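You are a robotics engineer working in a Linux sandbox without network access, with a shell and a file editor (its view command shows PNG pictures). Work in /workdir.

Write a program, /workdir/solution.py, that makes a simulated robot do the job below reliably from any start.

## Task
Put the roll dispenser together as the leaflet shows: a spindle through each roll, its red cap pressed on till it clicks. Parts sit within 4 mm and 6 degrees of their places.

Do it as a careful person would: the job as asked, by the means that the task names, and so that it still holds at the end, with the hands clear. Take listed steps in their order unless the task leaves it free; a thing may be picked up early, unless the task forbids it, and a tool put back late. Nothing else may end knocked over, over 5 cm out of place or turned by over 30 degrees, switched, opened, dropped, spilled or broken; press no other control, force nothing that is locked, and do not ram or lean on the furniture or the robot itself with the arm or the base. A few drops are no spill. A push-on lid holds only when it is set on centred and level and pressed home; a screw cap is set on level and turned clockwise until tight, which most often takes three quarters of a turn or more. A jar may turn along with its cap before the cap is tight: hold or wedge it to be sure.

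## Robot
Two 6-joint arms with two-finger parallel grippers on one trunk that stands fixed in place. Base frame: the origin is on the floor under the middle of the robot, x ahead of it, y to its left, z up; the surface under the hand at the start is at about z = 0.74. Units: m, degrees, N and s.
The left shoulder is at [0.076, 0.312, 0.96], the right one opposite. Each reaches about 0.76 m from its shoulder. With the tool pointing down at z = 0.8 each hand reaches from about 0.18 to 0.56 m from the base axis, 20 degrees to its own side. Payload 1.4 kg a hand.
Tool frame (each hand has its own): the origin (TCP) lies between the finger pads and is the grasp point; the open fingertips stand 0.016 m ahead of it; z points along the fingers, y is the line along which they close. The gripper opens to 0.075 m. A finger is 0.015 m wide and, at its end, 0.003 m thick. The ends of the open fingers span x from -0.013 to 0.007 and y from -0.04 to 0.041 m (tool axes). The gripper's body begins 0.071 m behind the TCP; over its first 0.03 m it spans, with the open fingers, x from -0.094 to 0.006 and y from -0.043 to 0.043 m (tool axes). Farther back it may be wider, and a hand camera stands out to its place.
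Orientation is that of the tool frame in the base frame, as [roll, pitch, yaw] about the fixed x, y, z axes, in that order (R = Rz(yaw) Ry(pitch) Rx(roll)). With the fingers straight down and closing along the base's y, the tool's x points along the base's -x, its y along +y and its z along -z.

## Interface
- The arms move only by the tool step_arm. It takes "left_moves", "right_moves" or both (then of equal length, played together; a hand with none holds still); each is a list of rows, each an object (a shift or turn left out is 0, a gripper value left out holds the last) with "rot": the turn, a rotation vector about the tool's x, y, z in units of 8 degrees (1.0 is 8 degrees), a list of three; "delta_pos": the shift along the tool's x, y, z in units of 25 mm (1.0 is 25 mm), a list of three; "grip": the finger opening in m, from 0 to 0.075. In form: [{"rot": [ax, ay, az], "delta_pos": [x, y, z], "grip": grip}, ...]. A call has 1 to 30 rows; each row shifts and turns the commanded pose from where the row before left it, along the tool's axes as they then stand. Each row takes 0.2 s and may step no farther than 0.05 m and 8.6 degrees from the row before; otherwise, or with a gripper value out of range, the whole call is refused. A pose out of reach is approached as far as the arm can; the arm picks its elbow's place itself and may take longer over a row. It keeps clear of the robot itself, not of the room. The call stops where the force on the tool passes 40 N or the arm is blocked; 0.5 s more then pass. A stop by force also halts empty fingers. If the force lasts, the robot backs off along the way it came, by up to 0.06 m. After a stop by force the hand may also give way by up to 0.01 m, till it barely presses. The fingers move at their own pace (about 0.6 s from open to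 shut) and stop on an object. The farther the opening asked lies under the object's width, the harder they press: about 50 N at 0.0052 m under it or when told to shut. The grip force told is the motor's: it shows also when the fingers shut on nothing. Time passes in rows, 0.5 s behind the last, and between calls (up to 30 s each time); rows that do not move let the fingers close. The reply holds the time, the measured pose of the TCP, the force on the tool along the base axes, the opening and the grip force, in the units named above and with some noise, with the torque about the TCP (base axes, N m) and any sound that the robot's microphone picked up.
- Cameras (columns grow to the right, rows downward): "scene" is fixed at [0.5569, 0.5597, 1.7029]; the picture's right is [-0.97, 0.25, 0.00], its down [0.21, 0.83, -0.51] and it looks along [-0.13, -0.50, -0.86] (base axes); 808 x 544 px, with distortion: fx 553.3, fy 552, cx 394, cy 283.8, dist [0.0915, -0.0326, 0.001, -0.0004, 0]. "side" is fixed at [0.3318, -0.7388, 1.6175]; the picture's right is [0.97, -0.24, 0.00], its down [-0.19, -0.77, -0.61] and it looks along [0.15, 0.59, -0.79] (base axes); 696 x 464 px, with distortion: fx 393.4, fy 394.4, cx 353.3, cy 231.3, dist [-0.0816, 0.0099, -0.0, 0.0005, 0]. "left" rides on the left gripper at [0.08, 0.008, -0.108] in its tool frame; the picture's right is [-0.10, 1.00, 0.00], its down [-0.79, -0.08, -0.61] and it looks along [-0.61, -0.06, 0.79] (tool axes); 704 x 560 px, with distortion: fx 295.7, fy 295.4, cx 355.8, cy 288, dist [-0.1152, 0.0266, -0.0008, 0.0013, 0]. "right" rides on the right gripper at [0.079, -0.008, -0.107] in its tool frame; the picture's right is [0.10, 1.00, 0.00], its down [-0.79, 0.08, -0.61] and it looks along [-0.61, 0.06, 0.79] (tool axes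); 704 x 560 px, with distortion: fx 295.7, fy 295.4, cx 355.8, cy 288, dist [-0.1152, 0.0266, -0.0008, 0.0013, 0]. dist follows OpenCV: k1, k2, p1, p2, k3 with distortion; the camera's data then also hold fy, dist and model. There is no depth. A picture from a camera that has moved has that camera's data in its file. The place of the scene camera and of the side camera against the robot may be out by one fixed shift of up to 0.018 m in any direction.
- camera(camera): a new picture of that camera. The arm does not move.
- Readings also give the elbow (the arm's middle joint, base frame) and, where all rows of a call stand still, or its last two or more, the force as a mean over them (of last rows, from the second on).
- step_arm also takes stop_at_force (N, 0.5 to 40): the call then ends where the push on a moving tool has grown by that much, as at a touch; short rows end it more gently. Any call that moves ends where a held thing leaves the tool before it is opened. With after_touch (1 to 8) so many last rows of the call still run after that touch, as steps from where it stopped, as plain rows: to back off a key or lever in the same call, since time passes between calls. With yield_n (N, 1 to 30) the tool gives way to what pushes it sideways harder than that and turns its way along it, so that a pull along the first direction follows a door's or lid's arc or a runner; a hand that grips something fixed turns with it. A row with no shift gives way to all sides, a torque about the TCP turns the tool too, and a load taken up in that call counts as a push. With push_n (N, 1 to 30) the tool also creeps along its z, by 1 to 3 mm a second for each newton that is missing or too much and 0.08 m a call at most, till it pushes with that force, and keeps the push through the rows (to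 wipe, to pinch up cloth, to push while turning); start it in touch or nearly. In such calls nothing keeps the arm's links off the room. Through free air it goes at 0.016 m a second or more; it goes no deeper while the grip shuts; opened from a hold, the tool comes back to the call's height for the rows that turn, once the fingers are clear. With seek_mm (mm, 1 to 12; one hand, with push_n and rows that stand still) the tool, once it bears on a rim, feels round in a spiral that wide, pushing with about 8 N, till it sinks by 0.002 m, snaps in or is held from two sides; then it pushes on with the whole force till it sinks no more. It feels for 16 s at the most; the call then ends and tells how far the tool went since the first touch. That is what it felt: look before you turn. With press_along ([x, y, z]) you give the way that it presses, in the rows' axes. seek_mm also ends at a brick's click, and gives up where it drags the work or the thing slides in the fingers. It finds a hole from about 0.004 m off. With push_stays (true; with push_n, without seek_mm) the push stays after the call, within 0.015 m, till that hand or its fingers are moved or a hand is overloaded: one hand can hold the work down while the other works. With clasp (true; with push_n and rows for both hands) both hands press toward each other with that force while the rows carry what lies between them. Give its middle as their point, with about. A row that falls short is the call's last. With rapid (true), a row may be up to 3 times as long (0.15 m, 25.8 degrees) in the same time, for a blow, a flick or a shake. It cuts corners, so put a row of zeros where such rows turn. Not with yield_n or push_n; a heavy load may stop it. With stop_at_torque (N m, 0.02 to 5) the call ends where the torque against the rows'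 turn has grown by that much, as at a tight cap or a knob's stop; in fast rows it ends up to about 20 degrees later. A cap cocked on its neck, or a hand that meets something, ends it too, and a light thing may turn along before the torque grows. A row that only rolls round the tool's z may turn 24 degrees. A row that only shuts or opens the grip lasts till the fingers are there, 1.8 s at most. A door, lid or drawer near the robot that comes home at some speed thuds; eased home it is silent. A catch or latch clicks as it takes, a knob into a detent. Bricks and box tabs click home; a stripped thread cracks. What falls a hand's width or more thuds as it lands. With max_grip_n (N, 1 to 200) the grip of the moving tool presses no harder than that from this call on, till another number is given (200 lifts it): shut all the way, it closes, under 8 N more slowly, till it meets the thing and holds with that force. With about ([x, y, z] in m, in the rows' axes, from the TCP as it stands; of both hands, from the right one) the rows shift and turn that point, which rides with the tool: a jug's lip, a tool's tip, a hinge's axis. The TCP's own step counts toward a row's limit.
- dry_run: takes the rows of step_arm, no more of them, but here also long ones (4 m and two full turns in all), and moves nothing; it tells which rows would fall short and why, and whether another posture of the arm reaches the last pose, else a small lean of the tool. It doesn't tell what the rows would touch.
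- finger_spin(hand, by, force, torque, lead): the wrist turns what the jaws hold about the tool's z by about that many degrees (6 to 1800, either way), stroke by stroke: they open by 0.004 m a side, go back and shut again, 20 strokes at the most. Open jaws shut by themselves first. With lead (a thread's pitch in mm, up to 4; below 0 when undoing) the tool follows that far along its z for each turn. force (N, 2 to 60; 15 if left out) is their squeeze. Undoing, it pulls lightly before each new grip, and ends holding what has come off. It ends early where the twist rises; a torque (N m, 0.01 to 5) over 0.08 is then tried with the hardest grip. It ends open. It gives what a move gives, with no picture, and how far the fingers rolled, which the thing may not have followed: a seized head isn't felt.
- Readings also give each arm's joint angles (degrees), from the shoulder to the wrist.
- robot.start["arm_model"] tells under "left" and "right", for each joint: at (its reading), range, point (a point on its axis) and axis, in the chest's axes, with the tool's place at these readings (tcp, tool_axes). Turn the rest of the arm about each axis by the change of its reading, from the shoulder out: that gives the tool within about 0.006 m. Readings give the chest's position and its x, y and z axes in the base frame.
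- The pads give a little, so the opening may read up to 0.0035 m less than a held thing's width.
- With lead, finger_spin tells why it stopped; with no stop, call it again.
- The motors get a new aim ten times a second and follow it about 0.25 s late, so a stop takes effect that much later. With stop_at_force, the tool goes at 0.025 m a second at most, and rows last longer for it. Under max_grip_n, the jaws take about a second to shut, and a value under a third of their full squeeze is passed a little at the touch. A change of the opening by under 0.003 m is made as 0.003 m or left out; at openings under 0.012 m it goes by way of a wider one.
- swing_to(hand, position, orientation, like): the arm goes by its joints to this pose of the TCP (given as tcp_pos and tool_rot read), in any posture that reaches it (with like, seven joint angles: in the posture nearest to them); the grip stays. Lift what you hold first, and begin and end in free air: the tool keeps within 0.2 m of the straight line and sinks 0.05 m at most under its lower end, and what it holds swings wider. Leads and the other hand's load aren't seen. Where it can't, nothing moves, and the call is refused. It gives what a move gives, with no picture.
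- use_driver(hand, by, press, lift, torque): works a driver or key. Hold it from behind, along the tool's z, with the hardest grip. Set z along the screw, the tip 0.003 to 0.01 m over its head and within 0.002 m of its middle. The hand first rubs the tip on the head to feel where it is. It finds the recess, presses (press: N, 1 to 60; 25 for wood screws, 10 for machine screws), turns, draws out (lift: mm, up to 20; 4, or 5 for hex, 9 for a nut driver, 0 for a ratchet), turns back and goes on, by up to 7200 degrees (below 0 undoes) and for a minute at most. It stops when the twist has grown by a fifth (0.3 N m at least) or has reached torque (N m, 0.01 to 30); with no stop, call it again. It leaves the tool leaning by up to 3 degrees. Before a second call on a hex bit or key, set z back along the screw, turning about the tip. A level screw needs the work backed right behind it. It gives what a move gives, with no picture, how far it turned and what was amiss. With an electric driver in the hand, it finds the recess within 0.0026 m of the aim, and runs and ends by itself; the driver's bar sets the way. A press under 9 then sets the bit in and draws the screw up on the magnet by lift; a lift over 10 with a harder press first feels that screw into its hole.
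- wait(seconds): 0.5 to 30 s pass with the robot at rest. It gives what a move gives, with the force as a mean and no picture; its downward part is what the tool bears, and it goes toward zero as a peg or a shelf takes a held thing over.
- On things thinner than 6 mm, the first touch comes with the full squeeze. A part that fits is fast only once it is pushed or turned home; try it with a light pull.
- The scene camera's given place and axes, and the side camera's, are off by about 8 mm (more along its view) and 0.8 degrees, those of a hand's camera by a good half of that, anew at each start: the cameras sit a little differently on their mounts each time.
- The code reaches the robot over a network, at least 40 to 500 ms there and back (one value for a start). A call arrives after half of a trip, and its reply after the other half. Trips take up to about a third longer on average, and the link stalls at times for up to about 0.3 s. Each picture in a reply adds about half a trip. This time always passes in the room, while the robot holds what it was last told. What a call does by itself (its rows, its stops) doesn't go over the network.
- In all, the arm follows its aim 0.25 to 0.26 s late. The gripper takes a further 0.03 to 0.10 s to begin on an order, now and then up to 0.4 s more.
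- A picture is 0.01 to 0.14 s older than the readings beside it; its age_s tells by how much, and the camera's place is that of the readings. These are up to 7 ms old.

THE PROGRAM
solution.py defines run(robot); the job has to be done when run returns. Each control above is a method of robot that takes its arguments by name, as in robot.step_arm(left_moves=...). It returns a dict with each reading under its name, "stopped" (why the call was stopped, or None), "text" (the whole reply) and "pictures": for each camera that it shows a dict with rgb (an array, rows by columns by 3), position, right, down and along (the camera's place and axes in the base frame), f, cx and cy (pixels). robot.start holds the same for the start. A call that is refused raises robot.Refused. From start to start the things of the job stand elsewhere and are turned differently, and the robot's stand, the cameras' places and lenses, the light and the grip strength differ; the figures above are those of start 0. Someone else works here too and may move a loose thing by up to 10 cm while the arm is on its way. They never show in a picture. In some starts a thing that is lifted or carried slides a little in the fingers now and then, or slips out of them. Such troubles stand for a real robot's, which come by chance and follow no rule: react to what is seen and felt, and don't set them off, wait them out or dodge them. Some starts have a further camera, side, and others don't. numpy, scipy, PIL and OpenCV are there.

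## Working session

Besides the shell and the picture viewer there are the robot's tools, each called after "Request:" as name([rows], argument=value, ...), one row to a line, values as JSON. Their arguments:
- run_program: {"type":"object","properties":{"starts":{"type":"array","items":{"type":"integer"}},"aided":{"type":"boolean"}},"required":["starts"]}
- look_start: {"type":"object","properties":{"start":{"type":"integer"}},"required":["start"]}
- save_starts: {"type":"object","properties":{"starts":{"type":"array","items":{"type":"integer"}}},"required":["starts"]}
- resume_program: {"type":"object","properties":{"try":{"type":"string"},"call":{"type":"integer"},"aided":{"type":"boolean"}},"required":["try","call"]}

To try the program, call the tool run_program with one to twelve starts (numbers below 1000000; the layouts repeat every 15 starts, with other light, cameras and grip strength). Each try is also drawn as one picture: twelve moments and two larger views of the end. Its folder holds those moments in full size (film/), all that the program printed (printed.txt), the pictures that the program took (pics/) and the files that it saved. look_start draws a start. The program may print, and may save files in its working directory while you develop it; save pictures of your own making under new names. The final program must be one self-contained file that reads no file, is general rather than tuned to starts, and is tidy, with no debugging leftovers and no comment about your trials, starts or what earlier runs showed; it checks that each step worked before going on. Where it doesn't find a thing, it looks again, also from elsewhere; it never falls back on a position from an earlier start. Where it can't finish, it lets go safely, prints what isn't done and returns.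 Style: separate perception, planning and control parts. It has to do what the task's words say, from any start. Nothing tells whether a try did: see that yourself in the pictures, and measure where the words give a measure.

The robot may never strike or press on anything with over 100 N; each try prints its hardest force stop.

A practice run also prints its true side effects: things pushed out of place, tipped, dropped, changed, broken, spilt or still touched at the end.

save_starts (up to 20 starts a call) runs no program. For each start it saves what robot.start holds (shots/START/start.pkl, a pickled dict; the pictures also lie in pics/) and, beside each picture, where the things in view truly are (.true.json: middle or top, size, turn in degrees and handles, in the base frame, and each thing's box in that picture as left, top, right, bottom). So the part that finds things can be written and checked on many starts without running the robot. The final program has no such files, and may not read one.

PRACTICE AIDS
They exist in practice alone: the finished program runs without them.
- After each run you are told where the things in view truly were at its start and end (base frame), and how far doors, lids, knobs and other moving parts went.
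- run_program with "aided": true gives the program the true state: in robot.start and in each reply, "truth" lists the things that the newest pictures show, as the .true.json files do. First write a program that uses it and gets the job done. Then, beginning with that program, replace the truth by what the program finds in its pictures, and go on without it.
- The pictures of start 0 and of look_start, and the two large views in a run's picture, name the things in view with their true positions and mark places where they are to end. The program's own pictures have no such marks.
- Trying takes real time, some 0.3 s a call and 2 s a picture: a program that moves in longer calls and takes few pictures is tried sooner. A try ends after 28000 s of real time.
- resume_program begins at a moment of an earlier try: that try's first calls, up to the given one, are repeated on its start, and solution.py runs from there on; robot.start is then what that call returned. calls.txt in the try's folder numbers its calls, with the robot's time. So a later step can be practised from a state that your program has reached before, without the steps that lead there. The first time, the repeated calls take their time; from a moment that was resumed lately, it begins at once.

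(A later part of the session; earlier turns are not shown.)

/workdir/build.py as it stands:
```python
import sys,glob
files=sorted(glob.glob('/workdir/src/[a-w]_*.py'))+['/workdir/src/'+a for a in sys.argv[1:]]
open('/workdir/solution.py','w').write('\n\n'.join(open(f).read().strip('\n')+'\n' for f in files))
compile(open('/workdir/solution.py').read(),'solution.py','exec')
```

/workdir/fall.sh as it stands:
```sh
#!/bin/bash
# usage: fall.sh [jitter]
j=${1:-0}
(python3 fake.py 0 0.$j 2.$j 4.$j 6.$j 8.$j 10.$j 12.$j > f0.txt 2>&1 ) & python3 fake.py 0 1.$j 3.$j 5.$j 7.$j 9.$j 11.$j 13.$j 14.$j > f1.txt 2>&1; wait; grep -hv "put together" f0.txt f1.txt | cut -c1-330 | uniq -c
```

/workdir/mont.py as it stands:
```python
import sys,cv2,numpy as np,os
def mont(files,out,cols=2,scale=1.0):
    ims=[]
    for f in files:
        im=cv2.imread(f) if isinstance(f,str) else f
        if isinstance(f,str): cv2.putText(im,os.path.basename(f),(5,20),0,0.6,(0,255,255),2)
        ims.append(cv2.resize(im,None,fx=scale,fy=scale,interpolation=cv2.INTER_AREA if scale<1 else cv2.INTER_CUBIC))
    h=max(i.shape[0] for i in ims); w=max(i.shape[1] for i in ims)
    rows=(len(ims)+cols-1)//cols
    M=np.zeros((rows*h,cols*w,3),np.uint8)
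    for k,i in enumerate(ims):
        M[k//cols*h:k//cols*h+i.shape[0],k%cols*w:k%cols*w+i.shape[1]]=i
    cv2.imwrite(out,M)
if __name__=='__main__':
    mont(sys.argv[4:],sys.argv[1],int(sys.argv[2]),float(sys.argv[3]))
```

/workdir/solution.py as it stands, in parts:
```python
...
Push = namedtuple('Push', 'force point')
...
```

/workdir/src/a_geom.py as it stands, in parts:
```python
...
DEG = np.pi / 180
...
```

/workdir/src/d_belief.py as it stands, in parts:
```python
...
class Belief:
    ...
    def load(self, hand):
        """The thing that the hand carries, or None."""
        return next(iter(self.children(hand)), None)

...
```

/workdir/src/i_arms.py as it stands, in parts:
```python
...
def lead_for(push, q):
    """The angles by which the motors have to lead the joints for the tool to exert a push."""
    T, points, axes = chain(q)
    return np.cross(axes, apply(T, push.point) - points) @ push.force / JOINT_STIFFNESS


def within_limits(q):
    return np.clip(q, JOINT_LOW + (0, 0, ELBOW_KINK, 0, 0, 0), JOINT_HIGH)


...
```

```bash
cd /workdir && ./fall.sh && python3 build.py x_dev.py && cp -r src old/src_h
```

```text
      1 == 0: t 520 calls 263 pics 51 compute 24 (worst 13.4) real~24 min frame [395.  40.] -84 takes 15 
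      1 == 2: t 489 calls 249 pics 48 compute 18 (worst 9.6) real~23 min frame [365.  40.] -84 takes 14 {('fit_bar', 'bar', 'frame'): -0.9}
      1 == 4: t 547 calls 276 pics 54 compute 22 (worst 9.6) real~26 min frame [ 455. -160.] -96 takes 16 
      1 == 6: t 513 calls 259 pics 51 compute 19 (worst 7.7) real~24 min frame [365. 240.] -72 takes 15 {('fit_cap', 'spindle 2', 'frame'): -0.5, ('fit_bar', 'bar', 'frame'): -0.9}
      1 Traceback (most recent call last):
      1   File "/workdir/src/k_job.py", line 66, in attempt
      1     work()
      1     ~~~~^^
      1   File "/workdir/src/k_job.py", line 271, in fit_spindle
      1     name, cradle = self.choose_part(SPINDLES, lane_station)
      1                    ~~~~~~~~~~~~~~~~^^^^^^^^^^^^^^^^^^^^^^^^
      1   File "/workdir/src/k_job.py", line 253, in choose_part
      1     parts = self.unfitted(names)
      1   File "/workdir/src/k_job.py", line 43, in unfitted
      1     self.find(names[0])
      1               ~~~~~^^^
      1 IndexError: list index out of range
      1 == 8: t 460 calls 223 pics 42 compute 24 (worst 10.9) real~22 min frame [425. 340.] -108 takes 13 {('fit_cap', 'left', 'spindle 2'): -1.4, ('fit_cap', 'right', 'white roll'): -0.9, ('fit_cap', 'right', 'frame'): -3.7}
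      1 Traceback (most recent call last):
      1   File "/workdir/src/k_job.py", line 66, in attempt
      1     work()
      1     ~~~~^^
      1   File "/workdir/src/k_job.py", line 271, in fit_spindle
      1     name, cradle = self.choose_part(SPINDLES, lane_station)
      1                    ~~~~~~~~~~~~~~~~^^^^^^^^^^^^^^^^^^^^^^^^
      1   File "/workdir/src/k_job.py", line 253, in choose_part
      1     parts = self.unfitted(names)
      1   File "/workdir/src/k_job.py", line 43, in unfitted
      1     self.find(names[0])
      1               ~~~~~^^^
      1 IndexError: list index out of range
      1 == 10: t 448 calls 222 pics 43 compute 17 (worst 6.4) real~21 min frame [365. 340.] -96 takes 13 {('fit_cap', 'right', 'white roll'): -1.5, ('fit_cap', 'right', 'frame'): -4.0}
      1 == 12: t 480 calls 249 pics 48 compute 16 (worst 7.9) real~23 min frame [380.  60.] -72 takes 14 
      1 Traceback (most recent call last):
      1   File "/workdir/src/k_job.py", line 66, in attempt
      1     work()
      1     ~~~~^^
      1   File "/workdir/src/k_job.py", line 271, in fit_spindle
      1     name, cradle = self.choose_part(SPINDLES, lane_station)
      1                    ~~~~~~~~~~~~~~~~^^^^^^^^^^^^^^^^^^^^^^^^
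      1   File "/workdir/src/k_job.py", line 253, in choose_part
      1     parts = self.unfitted(names)
      1   File "/workdir/src/k_job.py", line 43, in unfitted
      1     self.find(names[0])
      1               ~~~~~^^^
      1 IndexError: list index out of range
      1 == 1: t 422 calls 208 pics 40 compute 16 (worst 6.6) real~20 min frame [440. 300.] -108 takes 12 {('fit_cap', 'right', 'white roll'): -1.5, ('fit_cap', 'right', 'frame'): -3.9}
      1 == 3: t 532 calls 268 pics 53 compute 20 (worst 7.8) real~25 min frame [350. 120.] -84 takes 15 {('fit_cap', 'spindle 1', 'frame'): -0.5, ('hook', 'right', 'bar'): -1.2, ('fit_bar', 'bar', 'frame'): -0.9}
      1 Traceback (most recent call last):
      1   File "/workdir/src/k_job.py", line 54, in run
      1     worked = self.attempt(step.work)
      1   File "/workdir/src/k_job.py", line 66, in attempt
      1     work()
      1     ~~~~^^
      1   File "/workdir/src/k_job.py", line 347, in fit_cap
      1     for name in self.unfitted(CAPS):
      1                 ~~~~~~~~~~~~~^^^^^^
      1   File "/workdir/src/k_job.py", line 43, in unfitted
      1     self.find(names[0])
      1               ~~~~~^^^
      1 IndexError: list index out of range
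      1 == 5: t 470 calls 236 pics 43 compute 30 (worst 18.4) real~22 min frame [ 350. -180.] -78 takes 14 {('fit_cap', 'left', 'frame'): -3.4}
      1 == 7: t 513 calls 262 pics 51 compute 19 (worst 7.8) real~24 min frame [410. 100.] -66 takes 15 
      1 == 9: t 503 calls 258 pics 51 compute 17 (worst 8.1) real~24 min frame [380. 100.] -102 takes 15 {('fit_cap', 'right', 'frame'): -3.3, ('fit_cap', 'spindle 1', 'frame'): -0.4}
      1 == 11: t 576 calls 287 pics 57 compute 27 (worst 12.8) real~27 min frame [ 365. -220.] -114 takes 17 {('shift', 'right', 'table'): -0.2}
      1 == 13: t 474 calls 247 pics 48 compute 15 (worst 7.1) real~23 min frame [425. 100.] -78 takes 14 {('fit_bar', 'bar', 'frame'): -0.1}
      1 == 14: t 614 calls 306 pics 60 compute 24 (worst 9.3) real~29 min frame [ 470. -140.] -96 takes 18 {('fit_bar', 'bar', 'frame'): -0.7}
```

```bash
cd /workdir && python3 - <<'E'
import pickle
st=pickle.load(open('shots/0/start.pkl','rb'))
for h in ('left','right'):
    m=st['arm_model'][h]; print(h,[(j['at'],j['range']) for j in (m['joints'] if isinstance(m,dict) and 'joints' in m else m)] if 1 else m)
E
cat > t42.py <<'E'
from dev import *
rec=sorted(eval(open('recA.txt').read())+eval(open('recB.txt').read()))
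for layout,ql,qr,cap,axis in rec:
    out=[]
    for h,q,sign,point in(('left',ql,1,cap),('right',qr,-1,(0,0,0))):
        q=np.array(q); a=q+lead_for(Push(np.array(axis)*sign*40,np.array(point)),q)
        if np.abs(a-within_limits(a)).max()>DEG: out.append((h,(q/DEG).round(),((a-within_limits(a))/DEG).round()))
    if out: print(layout,*out)
E
python3 t42.py
```

```text
1 ('left', array([ 26.,  64.,  55.,  64., -11.,  46.]), array([ 0.,  0.,  0., 10.,  0.,  0.]))
1 ('left', array([29., 57., 68., 63., -7., 42.]), array([ 0.,  0.,  0., 11.,  0.,  0.]))
8 ('left', array([23., 67., 46., 61., -2., 49.]), array([0., 0., 0., 7., 0., 0.]))
8 ('left', array([26., 59., 61., 58.,  1., 46.]), array([0., 0., 0., 7., 0., 0.]))
8 ('left', array([34., 60., 63., 65., -6., 37.]), array([ 0.,  0.,  0., 16.,  0.,  0.]))
10 ('left', array([32., 60., 63., 64., -8., 51.]), array([0., 0., 0., 7., 0., 0.]))Traceback (most recent call last):
  File "<stdin>", line 4, in <module>
TypeError: string indices must be integers, not 'str'
```

```bash
cd /workdir && for d in runs/01[0-2]_*; do [ -f $d/trace.txt ] && echo $d $(grep "exert L" $d/trace.txt | grep -E "snap|blocked" | sed -E 's/.*F\[([^]]*)\].*push([0-9]+).*/\2(\1)/'); done; python3 - <<'E'
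import pickle
st=pickle.load(open('/workdir/shots/0/start.pkl','rb'))
print(str(st['arm_model']['left'])[:1200])
E
```

```text
runs/010_start13 16( 0 18 -2) 21(-3 21 -3) 16(-1 12 -1)
runs/010_start7 26(-9 26 -2) 8(-5 8 0) 21(-8 21 -1)
runs/011_start15
runs/011_start16 12( 8 14 0) 16( 7 18 0)
runs/011_start17
runs/011_start18
runs/011_start19 21(-5 24 -2) 21( 1 22 -2) 16(-2 17 -2)
runs/011_start20 21(-5 25 -2) 21(-2 22 -1) 12(-4 15 -2)
runs/011_start23 26(-9 28 1) 16(-2 19 -2) 12(-2 14 -1)
runs/011_start25
runs/012_start30 26(-1 29 -2) 26(-1 24 -4) 21(-2 23 -1)
runs/012_start32 21(-4 18 -1) 16( 1 16 -3) 26(-3 21 -2)
runs/012_start33 12( 0 10 -2) 26(-2 29 0) 26(-2 27 -3)
runs/012_start35 21(-6 24 -2) 12( 0 11 0) 12( 0 8 -3)
runs/012_start36 26(-7 26 0) 16(-3 18 0) 16(-2 14 0)
runs/012_start40
{'at': [-38.31, 4.53, 0.0, 90.43, 84.79, 90.36, -38.1], 'range': [[-148.0, 173.0], [-88.0, 118.0], [0.0, 0.0], [2.0, 175.0], [-88.0, 88.0], [2.0, 178.0], [-118.0, 118.0]], 'point': [[0.06, 0.3, -0.0409], [0.0757, 0.3124, 0.0], [0.0757, 0.3124, 0.0], [0.0921, 0.3253, 0.2632], [0.2877, 0.4798, 0.3018], [0.3189, 0.5045, 0.2279], [0.2879, 0.4803, 0.1925]], 'axis': [[0.0, 0.0, -1.0], [-0.6199, 0.7847, 0.0], [0.0, 0.0, 0.0], [-0.6199, 0.7847, 0.0], [-0.6199, 0.7847, 0.0], [0.7847, 0.6199, 0.0043], [0.0005, -0.0076, 1.0]], 'slides': [False, False, False, False, False, False, False], 'tcp': [0.2438, 0.4811, 0.0615], 'tool_axes': [[-1.0, -0.0038, 0.0005], [-0.0038, 1.0, 0.0076], [-0.0005, 0.0076, -1.0]]}
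```

```bash
cd /workdir/src && wc -l *.py && cat d_belief.py i_arms.py
```

```text
   135 a_geom.py
    81 b_kin.py
   282 c_shape.py
   203 d_belief.py
   208 e_view.py
   364 f_eyes.py
   249 g_plan.py
   310 h_work.py
   159 i_arms.py
   246 j_hands.py
   438 k_job.py
     2 l_run.py
    90 x_dev.py
  2767 total
# ======================================================================================
# Perception: the estimate of where everything is
# ======================================================================================
ROLLS = ('green roll', 'white roll', 'brown roll')
SPINDLES = ('spindle 1', 'spindle 2', 'spindle 3')
CAPS = ('cap 1', 'cap 2', 'cap 3')
THINGS = ('leaflet', 'frame', 'rest', *ROLLS, 'bar', *SPINDLES, *CAPS)
FIXED_CAMERAS = ('scene', 'side')
ARM_SLACK = spread(0.9, 0.13)


def make_shapes():
    return {'frame': frame_shape(), 'rest': rest_shape(), 'bar': bar_shape(), 'leaflet': leaflet_shape(),
            **dict(zip(ROLLS, map(roll_shape, (GREEN, PALE, BROWN)))),
            **dict.fromkeys(SPINDLES, spindle_shape()), **dict.fromkeys(CAPS, cap_shape())}


def stance(name):
    """How a thing lies on the table, as its pose over the origin."""
    if name in SPINDLES:
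        return pose((0, 0, TABLE + 0.010), turn(EY * -1.8 * DEG))
    return pose((0, 0, TABLE + (0.022 if name in ROLLS else 0.0137 if name in CAPS else 0.011 if name == 'bar' else 0)))


def lying(shift, yaw):
    """Covariance of a thing on the table whose place (mm) and turn (degrees) are uncertain."""
    return spread((shift, shift, 0.4), (0.15, 0.15, yaw))


def grip_play(local, shift, angle):
    """Covariance of a held thing that may have slid and turned about the grasp point."""
    carry = twist_carry(local[:3, 3])
    return carry @ spread(shift, angle) @ carry.T


class Belief:
    """A tree of uncertain poses with one joint covariance (an iterated Kalman filter).

    Each arm has a shoulder, offsets of its joints' readings, some slack at the tool, which is
    forgotten as the arm moves, and a camera. A thing hangs on the table, a hand or another thing.
    """

    def __init__(self):
        names = [f'{part} {hand}' for hand in HANDS for part in ('shoulder', 'joints', 'camera')]
        names += [*HANDS, *THINGS, *(f'camera {name}' for name in FIXED_CAMERAS)]
        self.slot = {name: slice(6 * k, 6 * k + 6) for k, name in enumerate(names)}
        self.cov = np.zeros((6 * len(names),) * 2)
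        self.parent, self.local, self.read_joints, self.lost_at = {}, {}, {}, {}
        self.table_top, self.mouth_votes = None, dict.fromkeys(CAPS, 0.0)
        self.opening = dict.fromkeys(HANDS, OPEN)
        self.shapes = make_shapes()
        for hand in HANDS:
            self.put(f'shoulder {hand}', None, pose(shoulder(hand)), spread(3, 0.4))
            self.put(f'joints {hand}', f'shoulder {hand}', np.zeros(6), np.eye(6) * (2.2 * DEG) ** 2)
            self.put(hand, f'joints {hand}', np.eye(4), ARM_SLACK)

    def put(self, name, parent, local, cov):
        """Sets a pose anew, with its covariance in the parent's axes."""
        slot = self.slot[name]
        self.parent[name], self.local[name] = parent, local
        self.cov[slot], self.cov[:, slot] = 0, 0
        self.cov[slot, slot] = cov

    def snapshot(self):
        return dict(self.parent), dict(self.local), self.cov.copy()

    def restore(self, snapshot):
        self.parent, self.local, self.cov = (part.copy() for part in snapshot)

    def loosen(self, name, cov):
        self.cov[self.slot[name], self.slot[name]] += cov

    def forget(self, name):
        """What hangs on a forgotten thing is known again once that is found."""
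        if self.knows(name):
            self.lost_at[name] = self.pose(name)[:3, 3]
        self.parent.pop(name, None)
        self.mouth_votes[name] = 0.0

    def play(self, name, wide):
        """How far a thing may have crept since it was last seen or, if wide, have been nudged."""
        if self.parent[name] is None:
            return lying(12 if name == 'frame' else 8, 5) if wide else spread((0.2, 0.2, 0.05), (0.02, 0.02, 0.08))
        if self.parent[name] in HANDS:
            return grip_play(self.local[name], *(((7, 0.5, 5), (1.5, 7, 1)) if wide else ((0.4, 0.1, 0.4), (0.1, 0.4, 0.1))))
        if wide:
            return spread((5, 0.5, 0.5), 0.3) if name in (*ROLLS, 'bar') else spread((10, 2, 2), 1.0)
        return spread((0.5, 0.1, 0.1), 0.05)

    def grasped(self, name, hand):
        """The closing jaws centre a thing between them and square it to their faces."""
        T = self.relative(name, hand)[0]
        if name != 'frame':
            along, across = unit(T[:3, 0] * (1, 0, 1)), EY if T[1, 1] > 0 else -EY
            T = pose(T[:3, 3] * (1, 0, 1), np.c_[along, across, np.cross(along, across)])
        self.put(name, hand, T, grip_play(T, (1.5, 0.5, 1.5), (0.7, 1.0, 0.5)))

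    def laid_down(self, name):
        T = self.pose(name)
        self.put(name, None, flat_pose(*T[:2, 3], 0, heading(T)) @ stance(name), lying(3, 2))

    def seated(self, names, cradle):
        """The one of these things that sits on a cradle's axis, or None."""
        fitted = [name for name in names if self.parent.get(name) == 'frame']
        return next((name for name in fitted if norm(self.local[name][1:3, 3] - (CRADLES[cradle], AXIS_HEIGHT)) < 0.006), None)

    def load(self, hand):
        """The thing that the hand carries, or None."""
        return next(iter(self.children(hand)), None)

    def knows(self, name):
        return name is None or name in self.parent and self.knows(self.parent[name])

    def known(self):
        return [name for name in THINGS if self.knows(name)]

    def children(self, name):
        return [child for child in self.known() if self.parent[child] == name]

    def set_reading(self, hand, tool):
        """Takes the tool's pose as the motors tell it."""
        q = solve_joints(shifted(tool, -shoulder(hand)))
        way = norm((q - self.read_joints.get(hand, q)) * (1, 1, 1, 0.5, 0.5, 0.2))
        self.read_joints[hand] = q
        if way > 0.1 * DEG:
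            kept, slot = 0.9 * np.exp(-way / 0.25), self.slot[hand]
            self.local[hand] = nudged(np.eye(4), kept * twist_between(np.eye(4), self.local[hand]))
            self.cov[slot] *= kept
            self.cov[:, slot] *= kept
            self.loosen(hand, (1 - kept ** 2) * ARM_SLACK)
            self.loosen(f'joints {hand}', np.eye(6) * min(way, 0.5) * (0.04 * DEG) ** 2)

    def joints(self, hand):
        return self.read_joints[hand] + self.local[f'joints {hand}']

    def step(self, name):
        """A pose in its parent's frame, and the twist of it that each of its six states gives."""
        if not name.startswith('joints'):
            return self.local[name], np.eye(6)
        T, points, axes = chain(self.joints(name.split()[1]))
        return T, np.vstack([np.cross(axes, T[:3, 3] - points).T, axes.T])

    def pose(self, name):
        return np.eye(4) if name is None else self.pose(self.parent[name]) @ self.step(name)[0]

    def locate(self, name):
        """A pose in the base frame, and its twist as a linear function of the state."""
        if name is None:
            return np.eye(4), np.zeros((6, len(self.cov)))
        outer, J = self.locate(self.parent[name])
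        local, own = self.step(name)
        T = outer @ local
        J = twist_carry(T[:3, 3] - outer[:3, 3]) @ J
        J[:, self.slot[name]] += twist_turn(outer[:3, :3]) @ own
        return T, J

    def relative(self, name, base):
        """The same, seen from another pose of the tree."""
        (T, J), (B, K) = self.locate(name), self.locate(base)
        return inverse(B) @ T, twist_turn(B[:3, :3].T) @ (J - twist_carry(T[:3, 3] - B[:3, 3]) @ K)

    def expected(self, name, base):
        T, H = self.relative(name, base)
        return T, H @ self.cov @ H.T

    def surprise(self, name, camera, sighting):
        """Squared Mahalanobis distance of a sighting from what is expected."""
        T, cov = self.expected(name, camera)
        miss = sighting.weights @ twist_between(T, sighting.pose) + sighting.rest
        return miss @ np.linalg.solve(sighting.weights @ cov @ sighting.weights.T + np.eye(6), miss)

    def learn(self, name, camera, sighting):
        before, change = dict(self.local), np.zeros(len(self.cov))
        for _ in range(3):
            T, H = self.relative(name, camera)
            H = sighting.weights @ H
            miss = sighting.weights @ twist_between(T, sighting.pose) + sighting.rest
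            gain = np.linalg.solve(H @ self.cov @ H.T + np.eye(6), H @ self.cov).T
            change = gain @ (miss + H @ change)
            for key, value in before.items():
                step = change[self.slot[key]]
                self.local[key] = value + step if value.ndim == 1 else nudged(value, step)
        self.cov -= gain @ H @ self.cov
        self.cov = (self.cov + self.cov.T) / 2

    # ---- the arms as they truly stand ----
    def joints_for(self, hand, tools):
        """True joint angles that bring the tool to these poses, and the room that they leave."""
        tools = np.asarray(tools)
        q = solve_joints(inverse(self.pose(f'shoulder {hand}')) @ tools @ inverse(self.local[hand]))
        room = np.minimum(joint_room(q - self.local[f'joints {hand}']), (q[..., 2] - ELBOW_KINK - 10 * DEG) / 2)
        return q, np.minimum(room, (mount_gap(tools) - 5 * MM) * 0.4 * DEG / MM)

    def tool_at(self, hand, q):
        return self.pose(f'shoulder {hand}') @ chain(q)[0] @ self.local[hand]

    def balls(self, hand, q):
        return apply(self.pose(f'shoulder {hand}'), arm_balls(chain(q)[1]))

    def gripper(self, hand):
        return gripper_shape(round(self.opening[hand] / MM))


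# ======================================================================================
# Control
# ======================================================================================
class Trouble(Exception):
    """A step didn't work; the message says what was seen or felt."""


class Crowded(Trouble):
    """The robot kept a hand short of its aim, as it does to keep the arms apart."""


Push = namedtuple('Push', 'force point')
NO_PUSH = Push(np.zeros(3), np.zeros(3))
TOOL_POINTS = ((0, 0, 0), (0.05, 0, 0), (0, 0.05, 0))


def lead_for(push, q):
    """The angles by which the motors have to lead the joints for the tool to exert a push."""
    T, points, axes = chain(q)
    return np.cross(axes, apply(T, push.point) - points) @ push.force / JOINT_STIFFNESS


def within_limits(q):
    return np.clip(q, JOINT_LOW + (0, 0, ELBOW_KINK, 0, 0, 0), JOINT_HIGH)


class Arms:
    """Moves the tools to where they truly are to be, and keeps the belief's readings fresh.

    The joints are springs: to bear a load, each motor's aim has to lead its joint by some angle.
    """
    ROW_TIME, ROW_TURN, ROW_SHIFT = 0.2, 8 * DEG, 0.025

    def __init__(self, robot, belief):
        self.robot, self.belief = robot, belief
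        self.push, self.clicks = dict.fromkeys(HANDS, NO_PUSH), 0
        self.take(robot.start)
        self.aim = dict(belief.read_joints)

    def take(self, reply):
        self.reply = reply
        self.clicks += any(word in str(reply.get('heard')) for word in ('snap', 'click'))
        for hand in HANDS:
            self.belief.set_reading(hand, self.reading(hand))
            self.belief.opening[hand] = reply[f'{hand}_width']

    def reading(self, hand):
        R = Rotation.from_euler('xyz', self.reply[f'{hand}_tool_rot'], degrees=True).as_matrix()
        return pose(self.reply[f'{hand}_tcp_pos'], R)

    def spare_lead(self, hand):
        """The lead beyond what the hand's push takes, which friction and unknown loads take up."""
        q = self.belief.read_joints[hand]
        return self.aim[hand] - q - lead_for(self.push[hand], q)

    def aims(self, hand, joints, speed, ease=False):
        """The motors' aims, row by row, that go through these true joint angles; with ease they shed the spare lead."""
        way = np.vstack([self.belief.joints(hand), *joints]) - self.belief.local[f'joints {hand}']
        way = np.vstack([way[0], *(joint_line(a, b, 2 * DEG) for a, b in zip(way, way[1:]))])
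        way += [lead_for(self.push[hand], q) for q in way] + np.outer(np.linspace(1, 1 - ease, len(way)), self.spare_lead(hand))
        way[1:] = within_limits(way[1:])
        poses = [chain(q)[0] for q in way]
        twists = np.array([twist_between(a, b) for a, b in zip(poses, poses[1:])])
        turns = np.maximum(norm(twists[:, 3:], axis=1), 0.9 * np.abs(np.diff(way, axis=0)).max(1))
        shares = np.maximum(norm(twists[:, :3], axis=1) / (speed * self.ROW_TIME), turns / (self.ROW_TURN * min(1, speed / 0.15)))
        clock = np.r_[0, np.cumsum(shares + 1e-9)]
        ticks = np.linspace(0, clock[-1], int(clock[-1]) + 2)[1:]
        return list(np.transpose([np.interp(ticks, clock, q) for q in way.T]))

    def rows(self, hand, aims):
        poses = [chain(q)[0] for q in [self.aim[hand], *aims]]
        steps = [inverse(a) @ b for a, b in zip(poses, poses[1:])]
        return [{'rot': list(turn_vector(step[:3, :3]) / self.ROW_TURN),
                 'delta_pos': list(step[:3, 3] / self.ROW_SHIFT)} for step in steps]

    def play(self, aims, grips=None, **options):
        """Moves the hands through rows of aims of one length; returns the trouble that cut this short, if any."""
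        for first in range(0, len(next(iter(aims.values()))), 30):
            moves = {f'{hand}_moves': self.rows(hand, own[first:first + 30]) for hand, own in aims.items()}
            for hand, opening in (grips or {}).items():
                moves[f'{hand}_moves'][0]['grip'] = opening
            try:
                self.take(self.robot.step_arm(**moves, **options))
            except self.robot.Refused as refusal:
                raise Trouble(f'a move was refused: {refusal}') from None
            stopped, short = self.reply['stopped'], [hand for hand in aims if f'{hand} hand out of reach' in self.reply['text']]
            if stopped:
                self.push.update(dict.fromkeys(aims, NO_PUSH))
                self.take(self.robot.wait(seconds=1))
            for hand, own in aims.items():
                q = self.belief.read_joints[hand]
                self.aim[hand] = q + lead_for(self.push[hand], q) if stopped or hand in short else own[:first + 30][-1]
            self.check_loads()
            if stopped or short:
                return Trouble(f'a move was {stopped}') if stopped else Crowded(f'the {short[0]} hand was kept short')
        return None

    def check_loads(self):
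        for hand in HANDS:
            load = self.belief.load(hand)
            if load and self.belief.opening[hand] < 0.6 * HOLDS[load].width:
                self.belief.forget(load)
                raise Trouble(f'the {load} is no longer in the {hand} hand')

    def joints_for(self, hand, tools):
        joints, room = self.belief.joints_for(hand, tools)
        if np.min(room) < min(self.belief.joints_for(hand, self.belief.pose(hand))[1], 0) - 1.5 * DEG:
            raise Trouble(f'the {hand} hand cannot reach there')
        return joints

    def way_to(self, hand, tool, opening=None):
        return plan_way(self.belief, hand, self.joints_for(hand, tool), max(self.belief.opening[hand], opening or 0))

    def travel(self, hand, way, opening=None, speed=0.19):
        """Goes through the air along a planned way."""
        empty = not self.belief.load(hand)
        trouble = self.play({hand: self.aims(hand, way, speed, empty)}, None if opening is None else {hand: opening})
        if trouble and self.miss(hand, self.belief.tool_at(hand, way[-1])) > 0.025:
            raise trouble
        if empty and np.abs(self.spare_lead(hand)).max() > 1.2 * DEG:
            self.aim[hand] = self.belief.read_joints[hand]

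    def line(self, hand, *tools, speed=0.08, ease=False):
        """Goes along straight lines through the poses."""
        corners = [self.belief.pose(hand), *tools]
        poses = [T for a, b in zip(corners, corners[1:]) for T in line_of_poses(a, b, 0.01)]
        trouble = self.play({hand: self.aims(hand, self.joints_for(hand, poses), speed, ease)})
        if trouble and not (isinstance(trouble, Crowded) and self.miss(hand, tools[-1]) < 3 * MM):
            raise trouble

    def miss(self, hand, tool, points=TOOL_POINTS):
        """How far the worst of these points of the tool's frame is from where the pose would have it."""
        return norm(apply(self.belief.pose(hand), points) - apply(tool, points), axis=1).max()

    def settle(self, hand, tool, tolerance=1.5 * MM, points=TOOL_POINTS[:1]):
        """Works off what the soft joints fall short by."""
        for _ in range(3):
            if self.miss(hand, tool, points) > tolerance:
                self.line(hand, tool)

    def aim_for(self, hand, push):
        q = self.belief.read_joints[hand]
        return within_limits(q + self.spare_lead(hand) + lead_for(push, q))

    def can_keep(self, pushes):
        """Whether the aims stay so near to the tools that the robot doesn't take the arms for blocked."""
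        return all(norm((chain(self.aim_for(hand, push))[0] - chain(self.belief.read_joints[hand])[0])[:3, 3]) < 0.092
                   for hand, push in pushes.items())

    def exert(self, pushes, sharply=False):
        """Changes the hands' pushes (forces in the base frame, at points of the tools) without moving them."""
        goals = {hand: self.aim_for(hand, push) for hand, push in pushes.items()}
        count = int(max(norm(goals[hand] - self.aim[hand]) for hand in goals) / ((23 if sharply else 2.5) * DEG)) + 1
        self.push.update(pushes)
        return self.play({hand: list(np.linspace(self.aim[hand], goals[hand], count + 1)[1:]) for hand in goals}, rapid=sharply)

    def grip(self, hand, opening, force=200):
        self.play({hand: [self.aim[hand]]}, {hand: opening}, max_grip_n=force)
        return self.belief.opening[hand]
```

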